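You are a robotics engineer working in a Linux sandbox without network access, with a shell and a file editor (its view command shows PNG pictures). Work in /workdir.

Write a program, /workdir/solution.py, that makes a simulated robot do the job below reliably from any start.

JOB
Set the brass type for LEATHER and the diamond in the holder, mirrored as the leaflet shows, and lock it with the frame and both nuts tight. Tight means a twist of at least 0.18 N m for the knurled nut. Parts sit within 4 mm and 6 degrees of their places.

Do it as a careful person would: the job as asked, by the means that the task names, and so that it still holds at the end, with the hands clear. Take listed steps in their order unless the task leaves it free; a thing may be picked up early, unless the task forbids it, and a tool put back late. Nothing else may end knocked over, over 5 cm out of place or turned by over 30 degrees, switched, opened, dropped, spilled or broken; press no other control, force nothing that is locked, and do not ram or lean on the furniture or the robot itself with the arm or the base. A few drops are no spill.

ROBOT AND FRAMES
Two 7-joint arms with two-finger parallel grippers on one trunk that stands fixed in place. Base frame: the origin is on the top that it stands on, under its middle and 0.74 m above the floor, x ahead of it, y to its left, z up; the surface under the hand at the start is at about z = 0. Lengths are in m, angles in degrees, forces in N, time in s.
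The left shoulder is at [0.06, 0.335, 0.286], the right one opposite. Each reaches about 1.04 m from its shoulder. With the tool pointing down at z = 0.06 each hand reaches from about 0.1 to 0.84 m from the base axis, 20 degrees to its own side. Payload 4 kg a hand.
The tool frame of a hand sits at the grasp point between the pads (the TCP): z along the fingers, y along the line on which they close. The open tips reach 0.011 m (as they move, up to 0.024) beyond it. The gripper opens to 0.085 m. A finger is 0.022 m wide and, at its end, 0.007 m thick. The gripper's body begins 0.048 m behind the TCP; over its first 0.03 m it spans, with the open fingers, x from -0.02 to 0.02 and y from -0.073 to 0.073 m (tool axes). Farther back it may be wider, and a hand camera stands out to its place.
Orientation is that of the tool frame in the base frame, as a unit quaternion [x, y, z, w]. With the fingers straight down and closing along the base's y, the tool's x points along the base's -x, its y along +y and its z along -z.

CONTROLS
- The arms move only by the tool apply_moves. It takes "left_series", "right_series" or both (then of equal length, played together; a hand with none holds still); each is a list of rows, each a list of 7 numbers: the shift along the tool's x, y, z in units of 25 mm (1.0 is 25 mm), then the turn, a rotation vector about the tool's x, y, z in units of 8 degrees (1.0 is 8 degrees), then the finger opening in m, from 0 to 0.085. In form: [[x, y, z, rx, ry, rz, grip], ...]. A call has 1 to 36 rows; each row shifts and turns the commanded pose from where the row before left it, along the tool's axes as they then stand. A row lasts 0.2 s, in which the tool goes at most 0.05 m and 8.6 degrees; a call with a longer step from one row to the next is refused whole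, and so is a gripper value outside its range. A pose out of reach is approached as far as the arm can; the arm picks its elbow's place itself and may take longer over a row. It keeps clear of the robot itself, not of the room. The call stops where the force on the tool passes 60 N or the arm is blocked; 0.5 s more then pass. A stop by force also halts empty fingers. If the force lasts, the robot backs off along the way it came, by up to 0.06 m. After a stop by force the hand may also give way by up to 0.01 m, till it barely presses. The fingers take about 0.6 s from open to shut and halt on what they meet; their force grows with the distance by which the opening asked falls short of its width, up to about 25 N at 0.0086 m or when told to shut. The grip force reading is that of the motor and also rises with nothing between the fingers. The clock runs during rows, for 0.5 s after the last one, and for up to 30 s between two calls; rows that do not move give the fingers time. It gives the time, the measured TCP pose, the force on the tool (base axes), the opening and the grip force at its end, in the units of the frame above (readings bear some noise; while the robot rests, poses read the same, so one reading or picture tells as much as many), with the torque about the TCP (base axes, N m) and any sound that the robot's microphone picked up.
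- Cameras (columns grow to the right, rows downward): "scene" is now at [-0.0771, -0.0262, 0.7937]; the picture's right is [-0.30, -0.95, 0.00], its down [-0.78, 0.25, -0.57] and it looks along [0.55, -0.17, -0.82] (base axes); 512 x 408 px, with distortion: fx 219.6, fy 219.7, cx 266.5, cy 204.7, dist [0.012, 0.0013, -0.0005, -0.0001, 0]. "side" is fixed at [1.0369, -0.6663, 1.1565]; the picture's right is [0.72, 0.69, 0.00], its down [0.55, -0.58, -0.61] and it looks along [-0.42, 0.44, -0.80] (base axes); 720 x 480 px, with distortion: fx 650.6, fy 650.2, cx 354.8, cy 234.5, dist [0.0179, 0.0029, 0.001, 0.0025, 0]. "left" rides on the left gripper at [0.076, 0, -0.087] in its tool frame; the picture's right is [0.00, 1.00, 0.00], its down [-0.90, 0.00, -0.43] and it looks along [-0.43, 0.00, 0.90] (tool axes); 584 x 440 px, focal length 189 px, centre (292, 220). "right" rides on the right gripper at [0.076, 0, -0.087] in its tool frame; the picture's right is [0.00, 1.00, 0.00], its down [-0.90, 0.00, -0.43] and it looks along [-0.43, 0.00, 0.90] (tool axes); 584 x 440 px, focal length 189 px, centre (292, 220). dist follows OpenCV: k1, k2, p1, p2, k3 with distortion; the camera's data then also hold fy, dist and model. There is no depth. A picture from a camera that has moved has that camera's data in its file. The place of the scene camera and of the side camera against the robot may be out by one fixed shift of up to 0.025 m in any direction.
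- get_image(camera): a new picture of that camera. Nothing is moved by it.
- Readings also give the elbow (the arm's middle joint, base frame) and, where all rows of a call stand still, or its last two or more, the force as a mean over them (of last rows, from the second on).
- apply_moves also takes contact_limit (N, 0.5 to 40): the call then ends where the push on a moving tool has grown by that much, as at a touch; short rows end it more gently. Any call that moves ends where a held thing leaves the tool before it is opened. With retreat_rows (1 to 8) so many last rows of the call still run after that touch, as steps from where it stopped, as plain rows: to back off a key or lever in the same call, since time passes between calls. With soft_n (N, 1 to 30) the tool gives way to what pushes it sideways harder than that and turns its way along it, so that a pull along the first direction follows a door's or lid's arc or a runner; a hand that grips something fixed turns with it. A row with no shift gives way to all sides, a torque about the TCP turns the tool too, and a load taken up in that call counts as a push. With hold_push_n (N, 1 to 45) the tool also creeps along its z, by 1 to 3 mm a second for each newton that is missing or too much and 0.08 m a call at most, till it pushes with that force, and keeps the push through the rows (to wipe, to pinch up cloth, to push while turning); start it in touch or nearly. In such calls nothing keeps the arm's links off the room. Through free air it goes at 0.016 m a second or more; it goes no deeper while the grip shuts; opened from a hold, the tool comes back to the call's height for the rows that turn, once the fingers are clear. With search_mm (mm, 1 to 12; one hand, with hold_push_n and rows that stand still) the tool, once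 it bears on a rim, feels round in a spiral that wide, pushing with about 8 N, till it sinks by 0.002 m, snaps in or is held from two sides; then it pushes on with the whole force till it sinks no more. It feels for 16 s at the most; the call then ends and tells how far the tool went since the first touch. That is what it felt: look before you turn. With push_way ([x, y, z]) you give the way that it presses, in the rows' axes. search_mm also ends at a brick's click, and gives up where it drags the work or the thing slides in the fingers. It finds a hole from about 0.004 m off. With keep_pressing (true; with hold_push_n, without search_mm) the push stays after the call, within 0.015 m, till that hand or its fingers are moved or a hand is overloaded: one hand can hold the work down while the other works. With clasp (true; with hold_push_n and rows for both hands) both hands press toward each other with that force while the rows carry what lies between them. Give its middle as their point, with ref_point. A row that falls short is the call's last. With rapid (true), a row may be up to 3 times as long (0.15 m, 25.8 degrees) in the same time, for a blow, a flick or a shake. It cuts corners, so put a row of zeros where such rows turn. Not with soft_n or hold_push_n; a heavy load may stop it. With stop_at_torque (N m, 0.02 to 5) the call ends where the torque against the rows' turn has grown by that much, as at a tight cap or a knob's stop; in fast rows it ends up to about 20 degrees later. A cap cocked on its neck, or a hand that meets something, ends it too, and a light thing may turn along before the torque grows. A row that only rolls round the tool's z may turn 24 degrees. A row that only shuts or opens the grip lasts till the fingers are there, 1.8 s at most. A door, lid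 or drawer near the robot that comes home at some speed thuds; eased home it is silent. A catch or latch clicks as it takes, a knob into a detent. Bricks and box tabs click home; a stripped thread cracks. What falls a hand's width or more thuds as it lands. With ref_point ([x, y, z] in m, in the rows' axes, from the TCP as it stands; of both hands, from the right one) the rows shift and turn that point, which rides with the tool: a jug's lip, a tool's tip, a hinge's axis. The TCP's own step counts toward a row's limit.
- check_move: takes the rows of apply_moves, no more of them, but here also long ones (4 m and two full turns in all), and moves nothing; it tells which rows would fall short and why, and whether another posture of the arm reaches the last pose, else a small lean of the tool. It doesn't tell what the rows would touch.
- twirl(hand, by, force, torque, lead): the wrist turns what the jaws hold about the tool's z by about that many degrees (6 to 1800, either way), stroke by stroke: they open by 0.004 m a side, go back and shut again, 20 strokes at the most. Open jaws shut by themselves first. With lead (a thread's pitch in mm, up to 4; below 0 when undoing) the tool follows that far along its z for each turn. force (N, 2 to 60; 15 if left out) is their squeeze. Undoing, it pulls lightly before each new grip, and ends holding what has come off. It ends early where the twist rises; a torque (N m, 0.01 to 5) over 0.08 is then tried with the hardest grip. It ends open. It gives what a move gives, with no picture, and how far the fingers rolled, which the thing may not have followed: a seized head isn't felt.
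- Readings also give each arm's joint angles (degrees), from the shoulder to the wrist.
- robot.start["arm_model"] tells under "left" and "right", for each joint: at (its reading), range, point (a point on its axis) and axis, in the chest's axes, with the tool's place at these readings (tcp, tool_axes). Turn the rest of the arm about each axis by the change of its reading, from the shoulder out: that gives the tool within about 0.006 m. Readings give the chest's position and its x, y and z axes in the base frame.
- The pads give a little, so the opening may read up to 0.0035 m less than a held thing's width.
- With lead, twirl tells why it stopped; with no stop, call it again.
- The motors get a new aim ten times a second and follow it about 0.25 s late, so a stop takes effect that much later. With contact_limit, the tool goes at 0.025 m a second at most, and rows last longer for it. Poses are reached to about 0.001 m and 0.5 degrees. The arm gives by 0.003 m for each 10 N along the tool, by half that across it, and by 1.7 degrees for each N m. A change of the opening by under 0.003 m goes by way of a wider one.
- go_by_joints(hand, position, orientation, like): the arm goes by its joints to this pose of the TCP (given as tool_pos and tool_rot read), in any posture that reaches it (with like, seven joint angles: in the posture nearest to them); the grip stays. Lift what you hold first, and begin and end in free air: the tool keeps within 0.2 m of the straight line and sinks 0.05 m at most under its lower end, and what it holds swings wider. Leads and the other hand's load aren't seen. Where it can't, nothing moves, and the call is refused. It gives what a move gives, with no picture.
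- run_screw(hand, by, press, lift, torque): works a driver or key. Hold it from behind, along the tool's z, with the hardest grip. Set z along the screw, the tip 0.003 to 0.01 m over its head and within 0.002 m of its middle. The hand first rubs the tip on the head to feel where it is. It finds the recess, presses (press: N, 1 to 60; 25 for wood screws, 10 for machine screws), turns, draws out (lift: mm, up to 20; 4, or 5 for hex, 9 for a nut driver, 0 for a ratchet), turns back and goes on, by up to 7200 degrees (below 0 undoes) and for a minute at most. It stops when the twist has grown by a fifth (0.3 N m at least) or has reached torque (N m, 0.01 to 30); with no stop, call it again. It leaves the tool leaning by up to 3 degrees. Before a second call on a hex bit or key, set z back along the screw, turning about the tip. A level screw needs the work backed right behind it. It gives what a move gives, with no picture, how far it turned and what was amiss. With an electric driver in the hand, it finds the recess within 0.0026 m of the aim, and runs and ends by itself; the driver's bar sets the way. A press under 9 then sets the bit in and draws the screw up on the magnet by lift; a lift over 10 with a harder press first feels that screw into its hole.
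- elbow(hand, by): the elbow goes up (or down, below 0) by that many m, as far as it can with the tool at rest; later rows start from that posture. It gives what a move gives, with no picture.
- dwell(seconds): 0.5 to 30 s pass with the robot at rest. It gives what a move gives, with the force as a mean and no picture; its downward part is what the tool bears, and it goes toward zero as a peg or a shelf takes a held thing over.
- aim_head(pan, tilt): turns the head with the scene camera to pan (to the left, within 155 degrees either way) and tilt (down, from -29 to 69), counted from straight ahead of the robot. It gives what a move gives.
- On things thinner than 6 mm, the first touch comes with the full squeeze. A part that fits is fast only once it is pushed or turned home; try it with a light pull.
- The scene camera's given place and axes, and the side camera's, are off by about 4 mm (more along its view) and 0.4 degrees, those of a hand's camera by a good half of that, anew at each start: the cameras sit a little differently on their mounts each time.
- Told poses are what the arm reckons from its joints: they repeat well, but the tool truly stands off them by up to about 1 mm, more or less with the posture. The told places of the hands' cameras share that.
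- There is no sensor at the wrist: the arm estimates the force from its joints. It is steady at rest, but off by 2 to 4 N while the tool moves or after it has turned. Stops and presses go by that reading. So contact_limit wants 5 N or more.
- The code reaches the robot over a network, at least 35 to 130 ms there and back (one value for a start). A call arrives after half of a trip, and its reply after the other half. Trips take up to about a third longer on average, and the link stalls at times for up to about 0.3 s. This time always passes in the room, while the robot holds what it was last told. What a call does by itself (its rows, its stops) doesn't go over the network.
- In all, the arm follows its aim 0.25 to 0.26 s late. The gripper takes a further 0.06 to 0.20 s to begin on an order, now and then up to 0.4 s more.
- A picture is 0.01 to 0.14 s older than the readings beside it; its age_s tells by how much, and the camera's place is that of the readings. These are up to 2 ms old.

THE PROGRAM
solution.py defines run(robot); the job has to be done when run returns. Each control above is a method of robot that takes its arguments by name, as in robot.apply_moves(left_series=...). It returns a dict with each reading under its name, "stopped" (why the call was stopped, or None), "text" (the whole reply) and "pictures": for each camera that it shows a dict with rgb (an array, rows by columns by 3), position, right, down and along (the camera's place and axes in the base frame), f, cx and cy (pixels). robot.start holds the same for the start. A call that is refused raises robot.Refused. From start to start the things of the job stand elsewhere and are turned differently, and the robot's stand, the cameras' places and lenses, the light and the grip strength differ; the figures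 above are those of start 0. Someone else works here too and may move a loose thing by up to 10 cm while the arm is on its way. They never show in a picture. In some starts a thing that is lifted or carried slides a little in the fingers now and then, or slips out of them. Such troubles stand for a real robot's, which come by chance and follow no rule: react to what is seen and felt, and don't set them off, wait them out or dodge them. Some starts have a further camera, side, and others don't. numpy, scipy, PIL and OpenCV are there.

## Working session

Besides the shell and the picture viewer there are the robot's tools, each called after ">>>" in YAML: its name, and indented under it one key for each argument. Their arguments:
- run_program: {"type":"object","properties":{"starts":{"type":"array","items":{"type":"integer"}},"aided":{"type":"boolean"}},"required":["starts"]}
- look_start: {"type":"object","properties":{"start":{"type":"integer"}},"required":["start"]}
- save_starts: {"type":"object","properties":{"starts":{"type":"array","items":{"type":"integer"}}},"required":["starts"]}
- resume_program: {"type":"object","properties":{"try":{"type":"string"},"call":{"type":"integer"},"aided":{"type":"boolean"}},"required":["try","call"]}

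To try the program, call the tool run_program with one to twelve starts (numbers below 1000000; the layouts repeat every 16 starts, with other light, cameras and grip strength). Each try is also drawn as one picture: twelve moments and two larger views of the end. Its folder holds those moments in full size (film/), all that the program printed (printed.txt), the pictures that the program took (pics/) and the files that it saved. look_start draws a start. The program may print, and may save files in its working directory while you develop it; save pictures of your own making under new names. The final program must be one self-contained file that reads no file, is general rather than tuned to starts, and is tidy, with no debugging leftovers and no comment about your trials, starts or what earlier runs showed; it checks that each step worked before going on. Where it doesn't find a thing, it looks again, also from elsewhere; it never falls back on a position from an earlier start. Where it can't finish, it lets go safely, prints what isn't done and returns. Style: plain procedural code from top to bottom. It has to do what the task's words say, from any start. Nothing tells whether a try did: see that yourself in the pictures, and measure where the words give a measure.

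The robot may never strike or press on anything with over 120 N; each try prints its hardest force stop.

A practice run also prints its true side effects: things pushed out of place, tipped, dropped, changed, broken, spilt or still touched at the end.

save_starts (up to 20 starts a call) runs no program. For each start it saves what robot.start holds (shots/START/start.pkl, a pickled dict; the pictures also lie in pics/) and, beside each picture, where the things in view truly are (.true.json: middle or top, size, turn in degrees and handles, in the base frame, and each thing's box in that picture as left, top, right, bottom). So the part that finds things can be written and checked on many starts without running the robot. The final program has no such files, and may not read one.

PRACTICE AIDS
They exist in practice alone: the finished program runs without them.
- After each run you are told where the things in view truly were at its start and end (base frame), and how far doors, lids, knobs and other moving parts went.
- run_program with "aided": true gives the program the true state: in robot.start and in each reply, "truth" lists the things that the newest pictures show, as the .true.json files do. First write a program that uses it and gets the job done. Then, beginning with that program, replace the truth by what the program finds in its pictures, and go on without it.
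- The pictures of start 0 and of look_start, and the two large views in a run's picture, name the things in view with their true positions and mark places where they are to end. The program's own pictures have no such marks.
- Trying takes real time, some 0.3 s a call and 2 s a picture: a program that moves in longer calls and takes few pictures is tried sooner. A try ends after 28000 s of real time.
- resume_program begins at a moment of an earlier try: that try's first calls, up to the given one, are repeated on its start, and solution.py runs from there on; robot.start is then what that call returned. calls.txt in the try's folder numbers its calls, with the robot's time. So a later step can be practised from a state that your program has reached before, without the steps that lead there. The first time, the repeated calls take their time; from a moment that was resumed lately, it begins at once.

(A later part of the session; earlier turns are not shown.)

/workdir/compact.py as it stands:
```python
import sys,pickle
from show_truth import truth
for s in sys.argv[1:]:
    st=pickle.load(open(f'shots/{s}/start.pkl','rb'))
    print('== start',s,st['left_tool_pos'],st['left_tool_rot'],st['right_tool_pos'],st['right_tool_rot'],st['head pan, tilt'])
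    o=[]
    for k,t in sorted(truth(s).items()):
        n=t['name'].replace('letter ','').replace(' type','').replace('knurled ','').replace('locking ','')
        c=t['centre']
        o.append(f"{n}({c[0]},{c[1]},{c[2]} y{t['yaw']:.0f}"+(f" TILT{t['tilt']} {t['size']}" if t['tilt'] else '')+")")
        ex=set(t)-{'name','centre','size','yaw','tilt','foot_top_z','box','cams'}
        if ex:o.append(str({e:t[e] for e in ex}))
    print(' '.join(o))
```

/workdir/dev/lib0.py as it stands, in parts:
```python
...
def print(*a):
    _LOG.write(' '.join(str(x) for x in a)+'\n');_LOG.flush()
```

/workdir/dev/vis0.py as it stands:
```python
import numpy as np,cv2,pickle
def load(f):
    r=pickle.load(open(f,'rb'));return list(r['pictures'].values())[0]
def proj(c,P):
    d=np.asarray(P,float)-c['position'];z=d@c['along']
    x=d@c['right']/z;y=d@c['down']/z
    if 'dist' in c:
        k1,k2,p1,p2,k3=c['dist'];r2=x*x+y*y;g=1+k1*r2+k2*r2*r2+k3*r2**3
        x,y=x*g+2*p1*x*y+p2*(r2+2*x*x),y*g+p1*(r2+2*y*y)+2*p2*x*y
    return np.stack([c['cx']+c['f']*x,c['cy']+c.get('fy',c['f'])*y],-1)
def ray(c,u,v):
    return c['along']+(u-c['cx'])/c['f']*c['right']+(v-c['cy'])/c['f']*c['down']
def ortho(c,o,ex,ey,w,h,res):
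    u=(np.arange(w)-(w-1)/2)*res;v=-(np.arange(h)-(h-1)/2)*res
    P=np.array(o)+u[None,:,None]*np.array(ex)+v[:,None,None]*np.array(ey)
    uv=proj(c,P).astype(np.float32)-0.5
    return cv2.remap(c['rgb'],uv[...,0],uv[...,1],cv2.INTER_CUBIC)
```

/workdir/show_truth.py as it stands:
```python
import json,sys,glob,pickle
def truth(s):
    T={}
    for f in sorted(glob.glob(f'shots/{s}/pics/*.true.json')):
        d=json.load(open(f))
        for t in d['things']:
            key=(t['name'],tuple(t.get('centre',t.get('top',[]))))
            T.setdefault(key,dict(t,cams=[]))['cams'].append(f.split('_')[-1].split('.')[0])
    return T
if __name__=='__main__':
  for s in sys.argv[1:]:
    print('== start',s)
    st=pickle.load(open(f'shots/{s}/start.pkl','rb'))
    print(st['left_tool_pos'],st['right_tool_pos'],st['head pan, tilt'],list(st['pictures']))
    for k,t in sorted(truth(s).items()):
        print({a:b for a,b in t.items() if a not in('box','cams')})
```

```bash
cd /workdir
cat >> dev/vis0.py <<'E'
from scipy.spatial.transform import Rotation as Rot
from scipy.optimize import least_squares
from scipy.ndimage import map_coordinates
def adj(c,k):
    A=np.array([c['right'],c['down'],c['along']]).T
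    B=A@Rot.from_rotvec(k[3:6]).as_matrix()
    return dict(c,position=c['position']+A@k[:3],right=B[:,0],down=B[:,1],along=B[:,2])
def find_edges(c,P,T,reach,sign=None):
    uv=proj(c,P);t=proj(c,P+T*1e-4)-uv;t/=np.linalg.norm(t,axis=1)[:,None]+1e-12
    n=np.stack([t[:,1],-t[:,0]],1)
    s=np.arange(-reach-1,reach+1.01,0.25)
    g=cv2.GaussianBlur(c['rgb'].astype(np.float32),(0,0),0.6)
    prof=0
    for a in(-1.5,-.5,.5,1.5):
        q=(uv[:,None]+s[None,:,None]*n[:,None]+a*t[:,None]-0.5).astype(np.float32)
        prof=prof+cv2.remap(g,q[...,0],q[...,1],cv2.INTER_CUBIC,borderMode=cv2.BORDER_REPLICATE)/4
    d=np.linalg.norm(prof[:,4:]-prof[:,:-4],axis=2);s=s[2:-2]
    i=np.clip(d.argmax(1),1,len(s)-2);r=np.arange(len(i))
    a,b,e=d[r,i-1],d[r,i],d[r,i+1]
    off=s[i]+0.25*np.clip(0.5*(a-e)/np.minimum(a-2*b+e,-1e-6),-1,1)
    ok=(b>12)&(np.abs(off)<reach)&(uv[:,0]>4)&(uv[:,0]<580)&(uv[:,1]>4)&(uv[:,1]<436)
    return uv+off[:,None]*n,n,ok
def draw(c,P,k=2,col=(255,0,0),im=None):
    if im is None: im=cv2.resize(c['rgb'],None,fx=k,fy=k,interpolation=cv2.INTER_CUBIC)
    for u,v in proj(c,P)*k:
        if 0<=u<im.shape[1] and 0<=v<im.shape[0]: im[int(v),int(u)]=col
    return im
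E
cat > dev/meas_holder.py <<'E'
import sys;sys.path.insert(0,'dev')
from vis0 import *
from PIL import Image
np.set_printoptions(precision=2,suppress=True,linewidth=150)
d=sys.argv[1]
cams=[load(f'{d}/d{k}.pkl') for k in range(7)]
G=np.mean([c['rgb'].max(2) for c in cams],0)<60
G=cv2.dilate(G.astype(np.uint8),np.ones((9,9)))>0
names='x y yaw ma mb mz sa sb wa wb wz seam'.split()
x0=np.array([float(sys.argv[2]),float(sys.argv[3]),float(sys.argv[4]),124,24,34,69,13,130,38,14,79,0,0,0,0,0,0.])
def model(x):
    X,Y,yaw,ma,mb,mz,sa,sb,wa,wb,wz,seam=x[:12]
    P=[];T=[];N=[];K=[]
    def seg(a,b,n,out,k):
        a=np.array(a,float);b=np.array(b,float)
        for t in (np.arange(n)+1)/(n+1): P.append(a+(b-a)*t);T.append((b-a)/np.linalg.norm(b-a));N.append(out);K.append(k)
    for s in(1,-1):
        seg((-ma,s*mb,mz),(ma,s*mb,mz),30,(0,s,0),0);seg((s*ma,-mb,mz),(s*ma,mb,mz),10,(s,0,0),0)
        seg((-sa,s*sb,mz),(sa,s*sb,mz),20,(0,-s,0),1);seg((s*sa,-sb,mz),(s*sa,sb,mz),8,(-s,0,0),1)
        seg((-wa,s*wb,wz),(wa,s*wb,wz),30,(0,s,0),2)
        seg((-wa,s*wb,0),(wa,s*wb,0),30,(0,-s,0),3)
        seg((s*wa,-wb,0),(s*wa,-15,0),4,(-s,0,0),3);seg((s*wa,wb,0),(s*wa,15,0),4,(-s,0,0),3)
    R=Rot.from_euler('z',yaw,degrees=True).as_matrix()
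    return (np.array(P)@R.T+[X,Y,0])/1000,np.array(T)@R.T,np.array(N)@R.T,np.array(K)
def kk(x): return np.r_[x[12:15]/1000,np.radians(x[15:18])]
x=x0.copy()
for reach in(9,6,4,3,2,2):
    P,T,N,K=model(x);obs=[]
    for c in cams:
        c2=adj(c,kk(x));m,n,ok=find_edges(c2,P,T,reach)
        v=c2['position']-P;v/=np.linalg.norm(v,axis=1)[:,None]
        ok&=((v*N).sum(1)<np.where(K==3,-0.3,0.0))|(K==1)
        ok&=~G[np.clip(m[:,1].astype(int),0,439),np.clip(m[:,0].astype(int),0,583)]
        obs.append((m,n,ok))
    def res(x):
        P=model(x)[0]
        return np.concatenate([((proj(adj(c,kk(x)),P)-m)*n).sum(1)[ok] for c,(m,n,ok) in zip(cams,obs)]+[(x-x0)*0.05])
    r=least_squares(res,x,loss='cauchy',f_scale=reach/8);x=r.x
    print(dict(zip(names,x.round(2).tolist())),x[12:],np.median(np.abs(r.fun)))
ims=[]
for c,(m,n,ok) in list(zip(cams,obs))[:6]:
    ims.append(draw(adj(c,kk(x)),model(x)[0][ok],2)[:700,200:1000])
Image.fromarray(np.vstack([np.hstack(ims[:2]),np.hstack(ims[2:4])])).save('/tmp/m0.png')
E
python3 dev/meas_holder.py runs/007_start0 510 -45 0
```

```text
{'x': 505.94, 'y': -42.16, 'yaw': 0.22, 'ma': 130.34, 'mb': 23.81, 'mz': 21.21, 'sa': 75.57, 'sb': 13.6, 'wa': 131.4, 'wb': 40.19, 'wz': -1.41, 'seam': 79.0} [ 2.3  -3.94  7.61 -0.08  0.31 -0.42] 0.195098555517678
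{'x': 505.85, 'y': -42.2, 'yaw': -0.05, 'ma': 131.36, 'mb': 24.02, 'mz': 14.65, 'sa': 76.26, 'sb': 13.66, 'wa': 129.43, 'wb': 40.47, 'wz': -7.58, 'seam': 79.0} [ 2.08 -6.03 12.41  0.01  0.33 -0.13] 0.12061900141191831
{'x': 505.89, 'y': -42.22, 'yaw': -0.05, 'ma': 131.8, 'mb': 24.1, 'mz': 11.67, 'sa': 76.52, 'sb': 13.73, 'wa': 129.92, 'wb': 40.56, 'wz': -10.5, 'seam': 79.0} [ 2.11 -7.1  14.63  0.02  0.32 -0.13] 0.1080136924373099
{'x': 505.94, 'y': -42.23, 'yaw': -0.05, 'ma': 132.09, 'mb': 24.14, 'mz': 9.87, 'sa': 76.67, 'sb': 13.76, 'wa': 130.02, 'wb': 40.6, 'wz': -12.21, 'seam': 79.0} [ 2.13 -7.8  15.99  0.01  0.32 -0.13] 0.10368900989461388
{'x': 505.96, 'y': -42.24, 'yaw': -0.07, 'ma': 132.32, 'mb': 24.19, 'mz': 7.98, 'sa': 76.82, 'sb': 13.79, 'wa': 130.04, 'wb': 40.65, 'wz': -14.04, 'seam': 79.0} [ 2.13 -8.56 17.43 -0.    0.32 -0.11] 0.09373209491566936
{'x': 505.95, 'y': -42.24, 'yaw': -0.06, 'ma': 132.26, 'mb': 24.17, 'mz': 8.16, 'sa': 76.79, 'sb': 13.79, 'wa': 130.01, 'wb': 40.64, 'wz': -13.86, 'seam': 79.0} [ 2.12 -8.5  17.33 -0.    0.32 -0.11] 0.09210205131598767
```

View /tmp/m0.png

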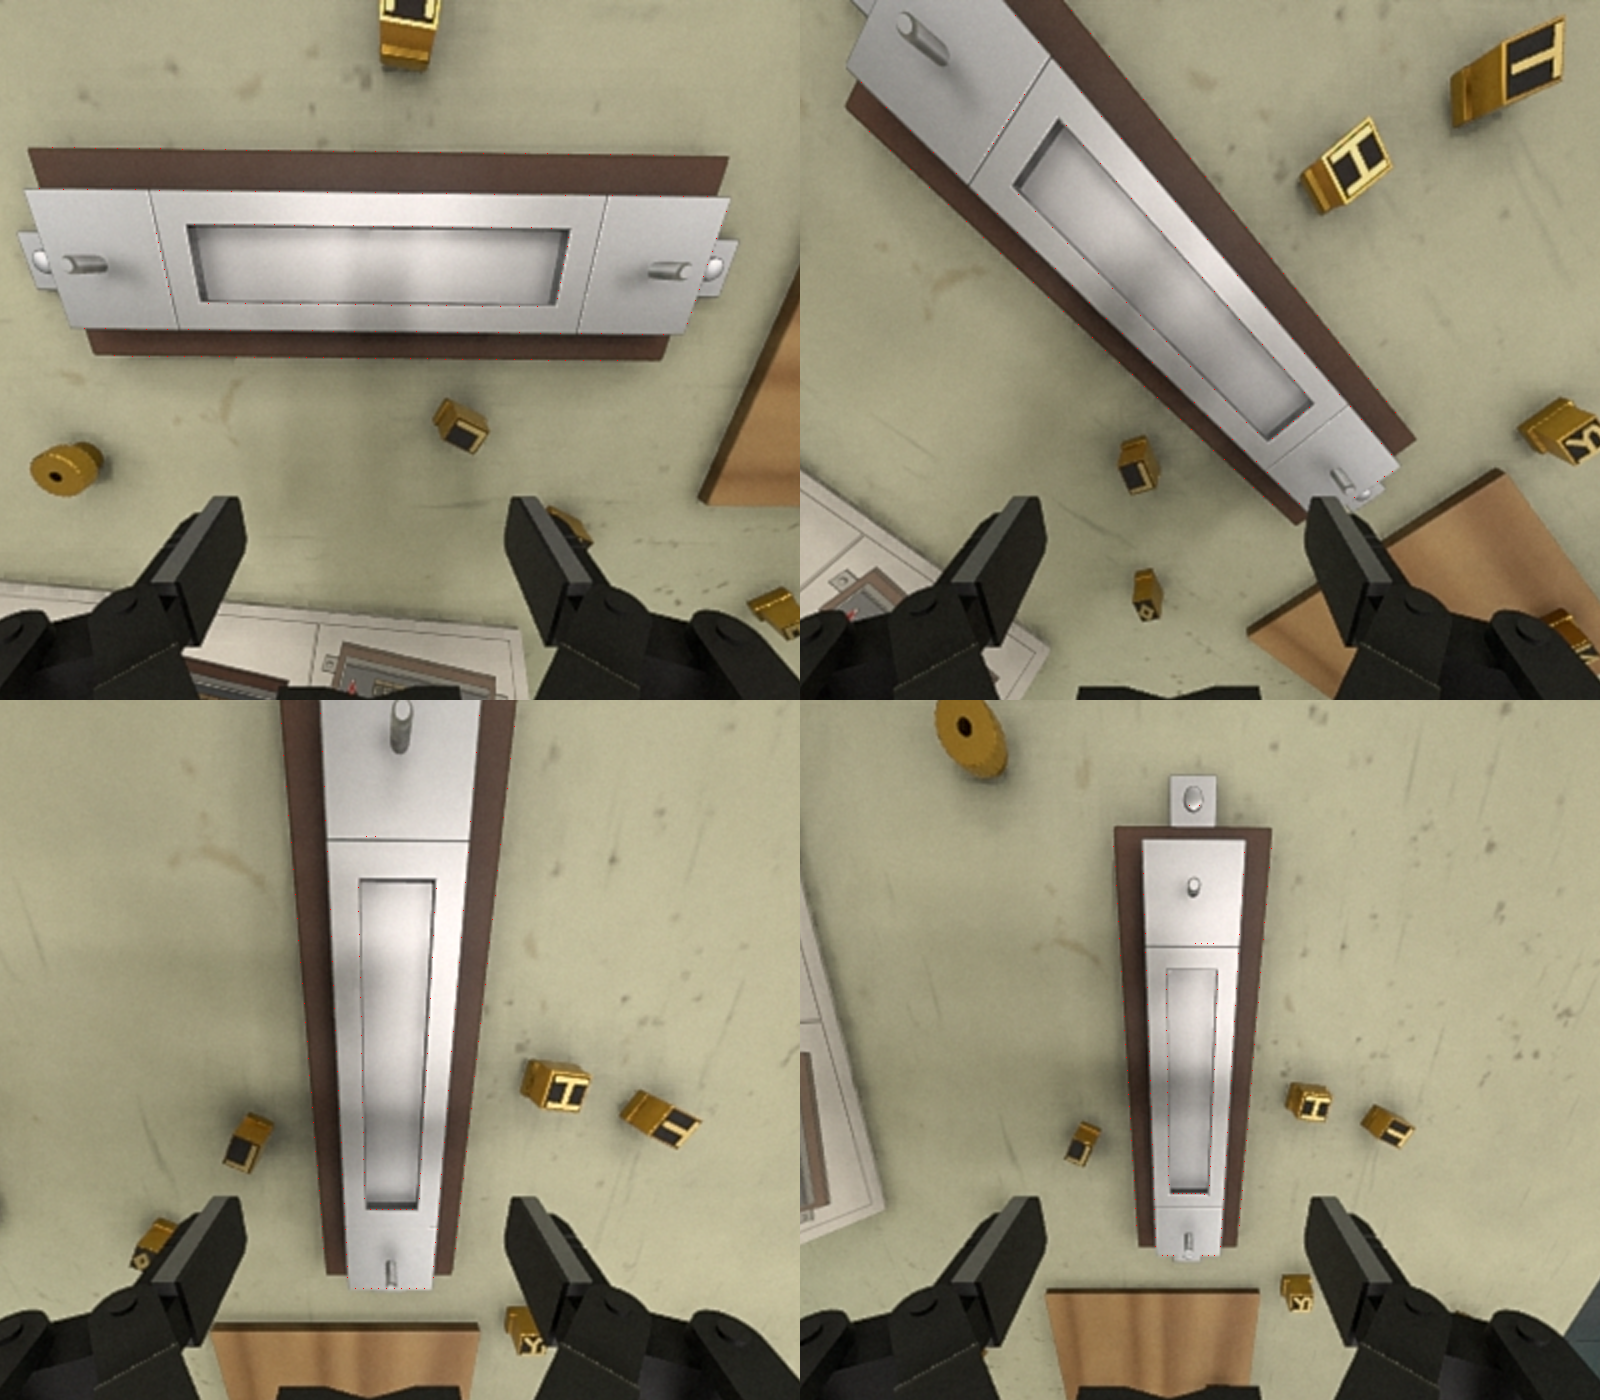

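```bash
cd /workdir; python3 - <<'E'
s=open('dev/meas_holder.py').read()
s=s.replace("G=np.mean","cams+=[load(f'runs/005_start0/h{k}.pkl') for k in (1,2,3,4,6)]\nG=np.mean")
s=s.replace("124,24,34,69,13,130,38,14,79,0,0,0,0,0,0.","125,23.5,34,72.5,13,130,39,12,79,2,0,0,0,0,0.").replace("(9,6,4,3,2,2)","(6,4,3,2,2,1.5)")
s+='''
pickle.dump(x,open('/tmp/x.pkl','wb'))
c0=np.array([x[0],x[1],0])/1000
A=lambda n:adj(load(n),kk(x))
o=[ortho(A('runs/005_start0/h5.pkl'),c0+[-0.1,0,0.04],[1,0,0],[0,0,1],700,500,1e-4),
ortho(A('runs/005_start0/h3.pkl'),c0+[-0.1,0,x[5]/1000],[1,0,0],[0,1,0],700,500,1e-4),
ortho(A('runs/005_start0/h5.pkl'),c0+[-0.05,x[7]/1000,0.04],[1,0,0],[0,0,1],700,500,1e-4),
ortho(A('runs/005_start0/n1.pkl'),[0.665,0.058,0.01],[0.707,-0.707,0],[0,0,1],700,500,1e-4)]
for im in o:
    im[::50,::5]=(255,0,0);im[::5,::50]=(255,0,0)
Image.fromarray(np.vstack([np.hstack(o[:2]),np.hstack(o[2:])])).save('/tmp/m0.png')
'''
open('dev/meas_holder.py','w').write(s)
E
python3 dev/meas_holder.py runs/007_start0 506 -42 0
```

```text
{'x': 505.78, 'y': -42.13, 'yaw': -0.25, 'ma': 130.51, 'mb': 23.83, 'mz': 31.26, 'sa': 75.65, 'sb': 13.54, 'wa': 130.03, 'wb': 40.01, 'wz': 9.98, 'seam': 79.0} [ 2.11  0.56 -1.47 -0.06  0.25  0.07] 0.16939420851847442
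{'x': 505.83, 'y': -42.12, 'yaw': -0.25, 'ma': 130.58, 'mb': 23.86, 'mz': 31.22, 'sa': 75.75, 'sb': 13.56, 'wa': 130.16, 'wb': 40.01, 'wz': 10.04, 'seam': 79.0} [ 2.15  0.67 -1.51 -0.03  0.23  0.06] 0.15738382423691707
{'x': 505.86, 'y': -42.11, 'yaw': -0.25, 'ma': 130.68, 'mb': 23.87, 'mz': 31.16, 'sa': 75.82, 'sb': 13.57, 'wa': 130.04, 'wb': 40.02, 'wz': 10.05, 'seam': 79.0} [ 2.16  0.7  -1.53 -0.02  0.23  0.06] 0.1498702147448434
{'x': 505.88, 'y': -42.1, 'yaw': -0.24, 'ma': 130.78, 'mb': 23.9, 'mz': 31.06, 'sa': 75.9, 'sb': 13.58, 'wa': 130.03, 'wb': 40.03, 'wz': 10.03, 'seam': 79.0} [ 2.16  0.73 -1.54 -0.02  0.23  0.05] 0.13944584425053708
{'x': 505.88, 'y': -42.09, 'yaw': -0.25, 'ma': 130.77, 'mb': 23.89, 'mz': 31.08, 'sa': 75.87, 'sb': 13.58, 'wa': 130.0, 'wb': 40.02, 'wz': 10.04, 'seam': 79.0} [ 2.16  0.73 -1.53 -0.02  0.23  0.05] 0.1406623524566547
{'x': 505.9, 'y': -42.09, 'yaw': -0.24, 'ma': 130.87, 'mb': 23.92, 'mz': 30.98, 'sa': 75.95, 'sb': 13.6, 'wa': 130.01, 'wb': 40.04, 'wz': 9.99, 'seam': 79.0} [ 2.16  0.75 -1.54 -0.01  0.23  0.05] 0.13112365315359412
```

View /tmp/m0.png

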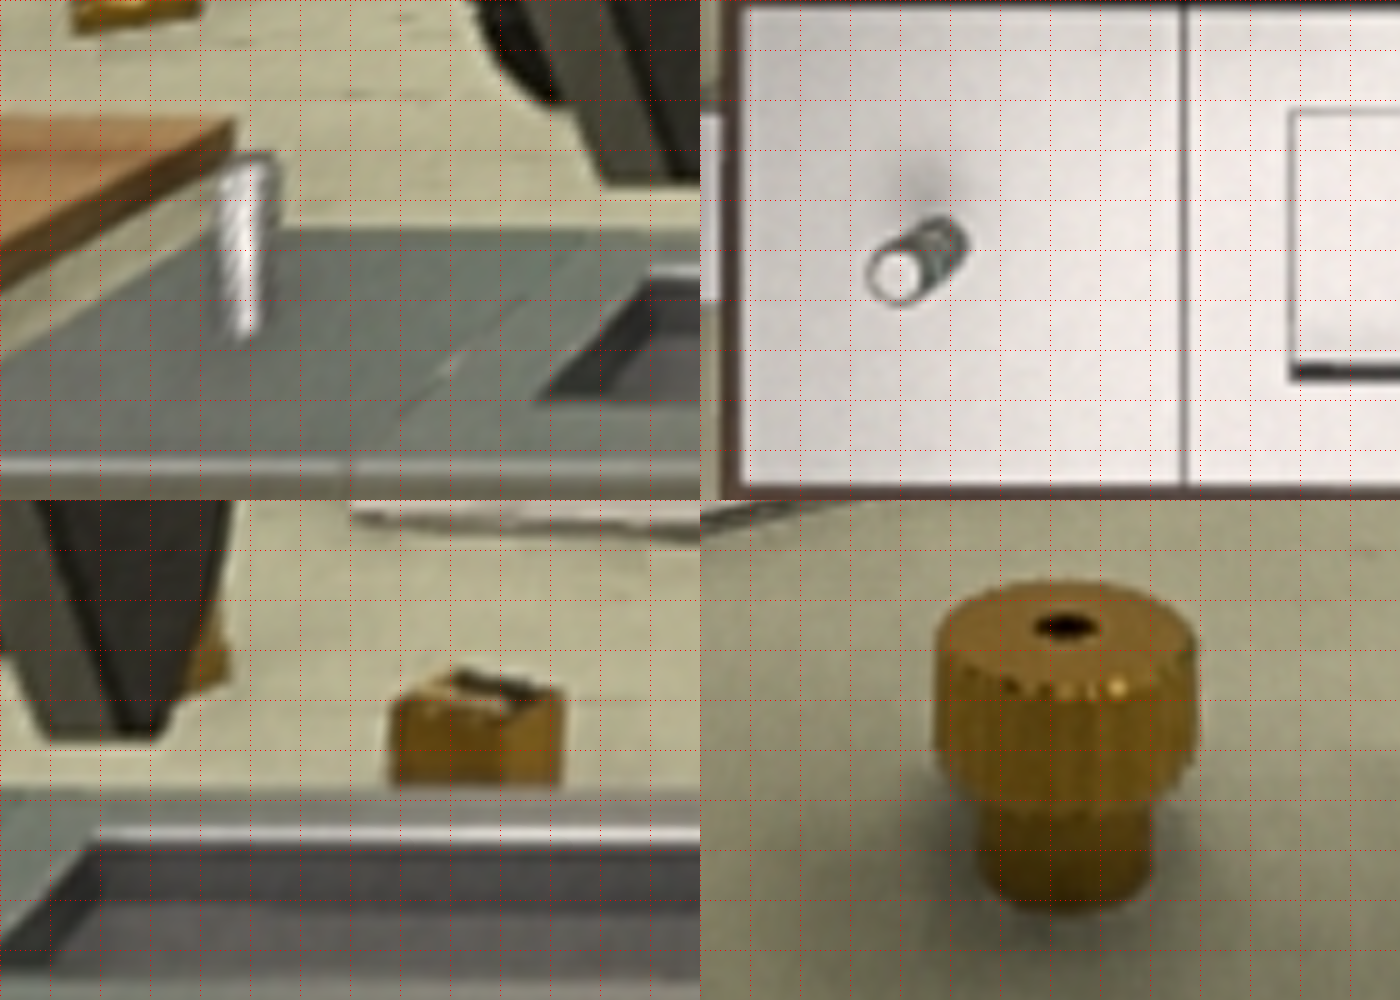

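```bash
cd /workdir
python3 - <<'E'
import sys;sys.path.insert(0,'dev')
from vis0 import *
from PIL import Image
def line(a,b,n=60): return np.linspace(a,b,n)
def circ(c,r): 
    t=np.linspace(0,6.28,80);return np.array(c)+r*np.stack([np.cos(t),np.sin(t),0*t],1)
out=[]
for s,cen,hw in[(2,[0,0,0.1],110),(8,[0,0,0.1],110),(14,[0,0,0.1],110),(11,None,70),(6,None,70),(14,None,70)]:
    st=pickle.load(open(f'shots/{s}/start.pkl','rb'));c=st['pictures']['side']
    if cen is None:
        p=np.array(st['right_tool_pos']);R=Rot.from_quat(st['right_tool_rot']).as_matrix()
        cen=p+R@[0,0,-0.08];hw=110
        P=np.vstack([line([0,0,0],[0,0,-0.2]),line([-0.08,0,-0.087],[0.076,0,-0.087]),line([0,-0.073,-0.048],[0,0.073,-0.048]),line([0,0,-0.16],[0.08,0,-0.16])])@R.T+p
    else:
        P=np.vstack([circ([0,0,0],0.045),circ([0,0,0.05],0.045),line([0,0,0],[0,0,0.8],200),line([-0.1,0,0.09],[0.06,0,0.09]),line([0,0,0.09],[-0.08,0,0.8],200)])
    im=draw(c,P,2);im=cv2.dilate((im==[255,0,0]).all(2).astype(np.uint8),np.ones((2,2)))[...,None]*np.array([255,0,0],np.uint8)|im
    u,v=(proj(c,cen)*2).astype(int)
    out.append(np.array(Image.fromarray(im).crop((u-2*hw,v-2*hw,u+2*hw,v+2*hw))))
Image.fromarray(np.vstack([np.hstack(out[:3]),np.hstack(out[3:])])).save('/tmp/m0.png')
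E
```

```text
(no output)
```

View /tmp/m0.png

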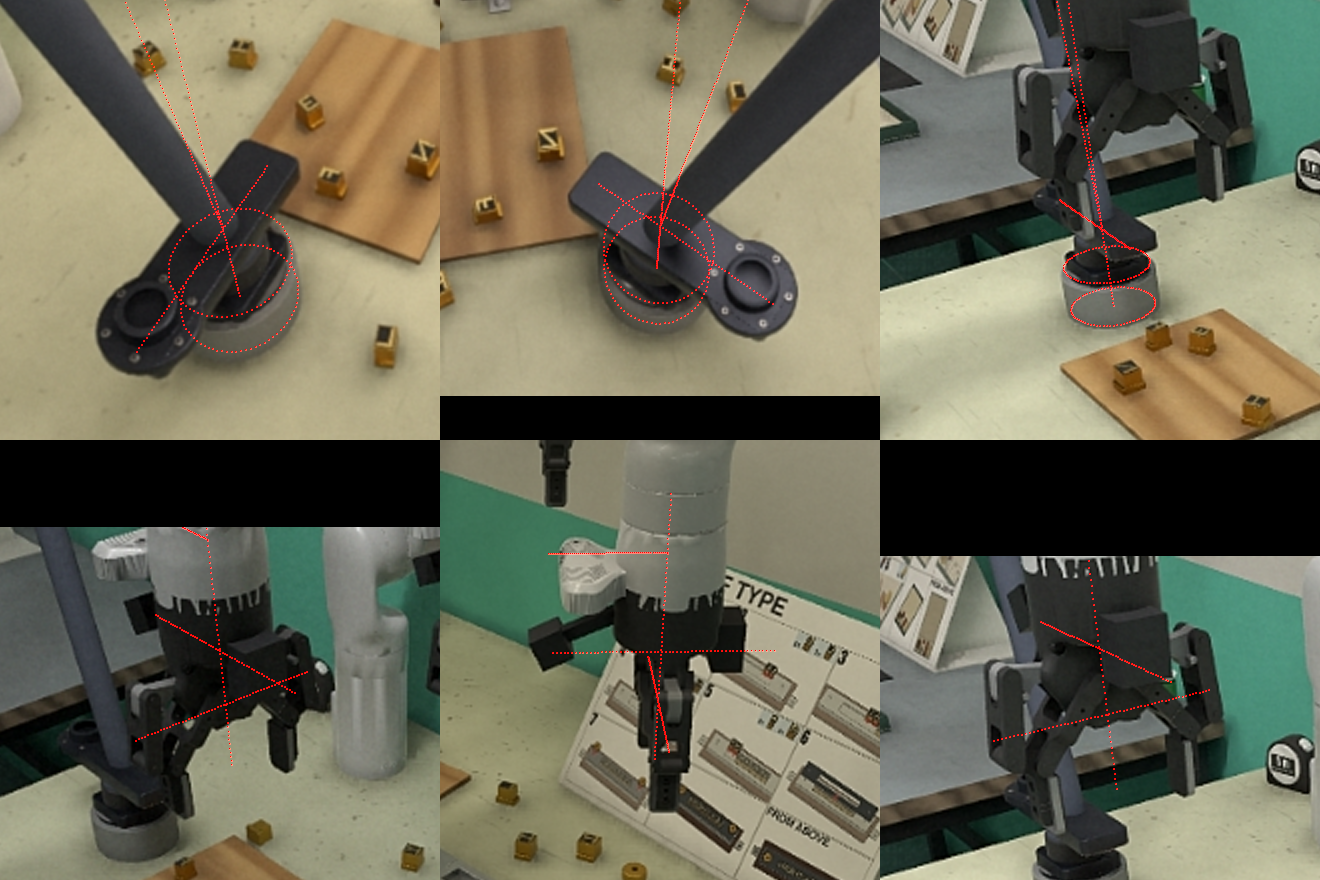

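>>> save_starts:
  starts: [16,17,18,19,20,21,22,23,24,25,26,27,28,29,30,31]

```text
shots/16: start.pkl, pics/000_scene.true.json, pics/000_right.true.json, pics/000_left.true.json, pics/000_side.true.json
shots/17: start.pkl, pics/000_scene.true.json, pics/000_right.true.json, pics/000_left.true.json, pics/000_side.true.json
shots/18: start.pkl, pics/000_scene.true.json, pics/000_right.true.json, pics/000_left.true.json, pics/000_side.true.json
shots/19: start.pkl, pics/000_scene.true.json, pics/000_right.true.json, pics/000_left.true.json, pics/000_side.true.json
shots/20: start.pkl, pics/000_scene.true.json, pics/000_right.true.json, pics/000_left.true.json, pics/000_side.true.json
shots/21: start.pkl, pics/000_scene.true.json, pics/000_right.true.json, pics/000_left.true.json, pics/000_side.true.json
shots/22: start.pkl, pics/000_scene.true.json, pics/000_right.true.json, pics/000_left.true.json, pics/000_side.true.json
shots/23: start.pkl, pics/000_scene.true.json, pics/000_right.true.json, pics/000_left.true.json, pics/000_side.true.json
shots/24: start.pkl, pics/000_scene.true.json, pics/000_right.true.json, pics/000_left.true.json, pics/000_side.true.json
shots/25: start.pkl, pics/000_scene.true.json, pics/000_right.true.json, pics/000_left.true.json, pics/000_side.true.json
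shots/26: start.pkl, pics/000_scene.true.json, pics/000_right.true.json, pics/000_left.true.json, pics/000_side.true.json
shots/27: start.pkl, pics/000_scene.true.json, pics/000_right.true.json, pics/000_left.true.json, pics/000_side.true.json
shots/28: start.pkl, pics/000_scene.true.json, pics/000_right.true.json, pics/000_left.true.json, pics/000_side.true.json
shots/29: start.pkl, pics/000_scene.true.json, pics/000_right.true.json, pics/000_left.true.json, pics/000_side.true.json
shots/30: start.pkl, pics/000_scene.true.json, pics/000_right.true.json, pics/000_left.true.json, pics/000_side.true.json
shots/31: start.pkl, pics/000_scene.true.json, pics/000_right.true.json, pics/000_left.true.json, pics/000_side.true.json
```

```bash
cd /workdir
python3 - <<'E'
import sys;sys.path.insert(0,'dev')
from vis0 import *
from PIL import Image
rows=[]
for s in (16,22,26,28):
    st=pickle.load(open(f'shots/{s}/start.pkl','rb'));print(s,list(st['pictures']),st['left_tool_pos'])
    rows.append(np.hstack([ortho(st['pictures'][k],[0.45,0,0.0],[0,-1,0],[1,0,0],350,400,0.004) for k in('scene','left','right')]))
Image.fromarray(np.vstack(rows)).save('/tmp/m0.png')
E
python3 compact.py 16 22 | cut -c1-400
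```

```text
16 ['scene', 'right', 'left', 'side'] [0.4455, 0.1116, 0.2658]
22 ['scene', 'right', 'left', 'side'] [0.4594, 0.0213, 0.3648]
26 ['scene', 'right', 'left', 'side'] [0.3888, 0.5032, 0.3613]
28 ['scene', 'right', 'left', 'side'] [0.4212, 0.1849, 0.3482]
== start 16 [0.4455, 0.1116, 0.2658] [0.0, 1.0, 0.0, 0.0] [0.4094, -0.2082, 0.3429] [0.0, 1.0, 0.001, 0.0] [-16.5, 61.1]
diamond(0.389,0.099,0.012 y61) nut(0.665,0.058,0.012 y111) nut(0.903,0.013,0.021 y6) leaflet(0.618,0.264,0.133 y-7) a(0.164,0.033,0.021 y-6) e(0.228,0.167,0.012 y-50) e(0.267,-0.296,0.012 y-114) f(0.122,-0.012,0.021 y5) h(0.49,-0.122,0.012 y-7) l(0.457,0.032,0.012 y-116) n(0.174,-0.074,0.021 y-2) r(0.316,-0.138,0.012 y-178) t(0.472,-0.179,0.012 y156) frame(0.806,-0.092,0.024 y98) type board(0.2,-0
== start 22 [0.4594, 0.0213, 0.3648] [0.0, 1.0, 0.0, 0.0] [0.4998, -0.3702, 0.2871] [-0.001, 1.0, 0.0, -0.002] [-35.4, 63.2]
diamond(0.191,-0.151,0.012 y9) frame rest(0.587,-0.539,0.011 y-42) nut(0.54,-0.176,0.012 y-73) nut(0.566,-0.304,0.012 y137) leaflet(0.673,-0.068,0.133 y-50) a(0.297,0.08,0.021 y-132) e(0.285,-0.256,0.012 y135) e(0.328,-0.327,0.012 y169) h(0.426,-0.115,0.012 y-21) l(0.406,-0.005,0.012 y63) r(0.495,-0.118,0.012 y-28) t(-0.041,-0.116,0.012 y-23) frame(0.558,-0.512,0.024 y48) type board(0.217,0.038,0.
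```

View /tmp/m0.png

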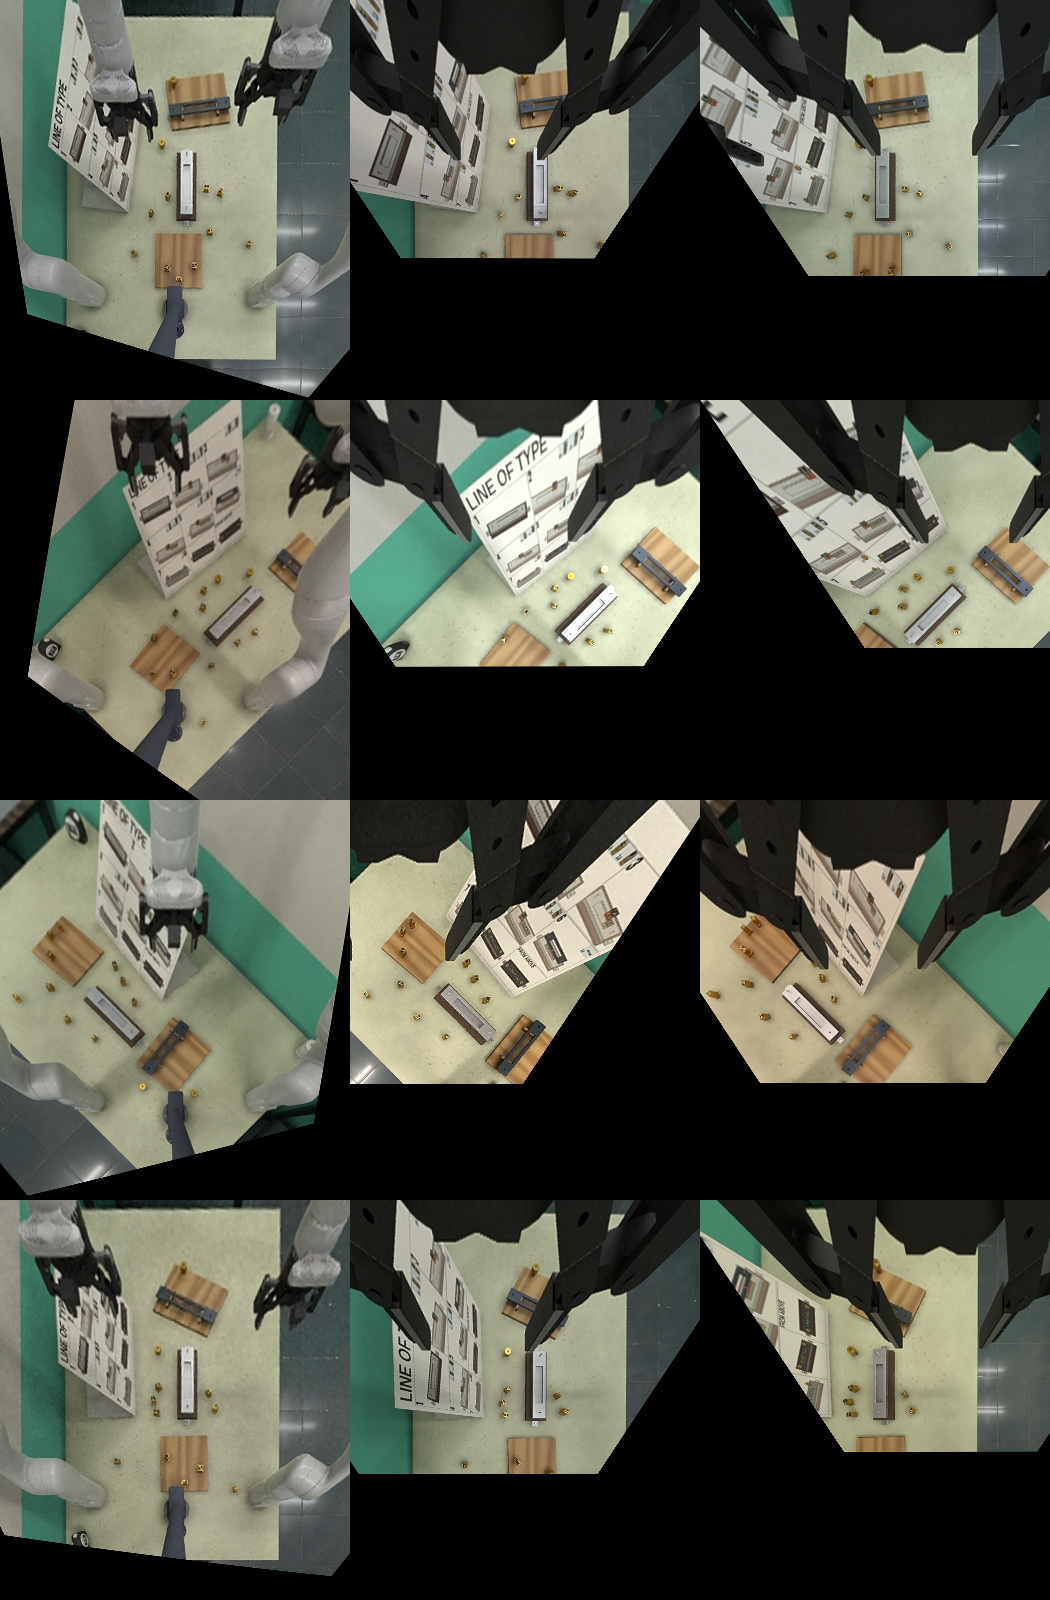

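```bash
cd /workdir; cat > dev/col.py <<'E'
import sys;sys.path.insert(0,'dev');sys.path.insert(0,'.')
from vis0 import *
from show_truth import truth
np.set_printoptions(precision=2,suppress=True,linewidth=170)
def feats(rgb):
    l=np.log(rgb.astype(np.float32)+8)
    return np.stack([l[...,0]-l[...,1],l[...,2]-l[...,1],l[...,1]],-1)
def samp(c,P):
    uv=proj(c,P);h,w=c['rgb'].shape[:2]
    ok=(uv[:,0]>0)&(uv[:,0]<w-1)&(uv[:,1]>0)&(uv[:,1]<h-1)
    return feats(c['rgb'][uv[ok,1].astype(int),uv[ok,0].astype(int)])
out=[]
for s in range(32):
    st=pickle.load(open(f'shots/{s}/start.pkl','rb'));T={k[0]:v for k,v in truth(s).items()}
    for k in('scene','left','right'):
        c=st['pictures'][k]
        g=np.stack(np.meshgrid(np.arange(.1,.8,.01),np.arange(-.5,.5,.01),[0]),-1).reshape(-1,3)
        f=samp(c,g);gr=-(f[:,0]+f[:,1])/2
        m=(gr>0.06)&(gr<0.25)&(np.abs(f[:,0])<0.2)&(f[:,2]>4.3)
        t=np.median(f[m],0);sd=np.percentile(f[m],[10,90],axis=0)-t
        L=T['leaflet'];a=np.radians(L['yaw']);ex=np.array([np.cos(a),np.sin(a),0]);up=np.array([-np.sin(a)*.193,np.cos(a)*.193,.265])
        u=np.random.rand(2000,2)-.5;p=samp(c,np.array(L['centre'])+u[:,:1]*.38*ex+u[:,1:]*.9*up);p=p[p[:,2]>t[2]-0.4]
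        p=np.median(p,0)-t if len(p)>50 else np.full(3,np.nan)
        w=np.full(3,np.nan)
        if 'type board' in T:
            q=samp(c,np.array(T['type board']['centre'])+np.c_[u*.12,0*u[:,0]]);q=q[q[:,2]>t[2]-0.8]
            if len(q)>50:w=np.median(q,0)-t
        out.append(np.r_[t,sd[1]-sd[0],p,w])
out=np.array(out)
print('table(r/g,b/g,lum) spread paper wood')
for q in(0,5,50,95,100):print(q,np.nanpercentile(out,q,axis=0))
E
python3 dev/col.py; python3 - <<'E'
import sys;sys.path.insert(0,'dev')
from vis0 import *
from PIL import Image
c=load('runs/004_start0/leaf0.pkl');k=np.array([2.16e-3,.75e-3,-1.54e-3,0,.004,.001])
a=np.radians(-7);ex=np.array([np.cos(a),np.sin(a),0]);ey=np.array([-np.sin(a),np.cos(a),0]);up=ey*.193+[0,0,.265];up/=np.linalg.norm(up)
o=[ortho(adj(load(f'runs/004_start0/leaf{i}.pkl'),k),[0.618,0.264,0.133],ex,up,500,400,0.001) for i in(0,8)]
for im in o: im[::50,::5]=(255,0,0);im[::5,::50]=(255,0,0)
Image.fromarray(np.hstack(o)).save('/tmp/m0.png')
E
```

```text
table(r/g,b/g,lum) spread paper wood
0 [-0.09 -0.28  4.86  0.01  0.02  0.21  0.    0.09 -0.06  0.18 -0.25 -0.43]
5 [-0.03 -0.25  4.99  0.01  0.02  0.23  0.    0.09 -0.    0.19 -0.24 -0.4 ]
50 [ 0.02 -0.2   5.19  0.04  0.05  0.4   0.01  0.1   0.07  0.21 -0.19 -0.3 ]
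95 [ 0.06 -0.14  5.41  0.08  0.12  0.71  0.02  0.12  0.15  0.23 -0.15 -0.21]
100 [ 0.08 -0.12  5.47  0.21  0.22  0.81  0.06  0.12  0.19  0.23 -0.13 -0.07]
```

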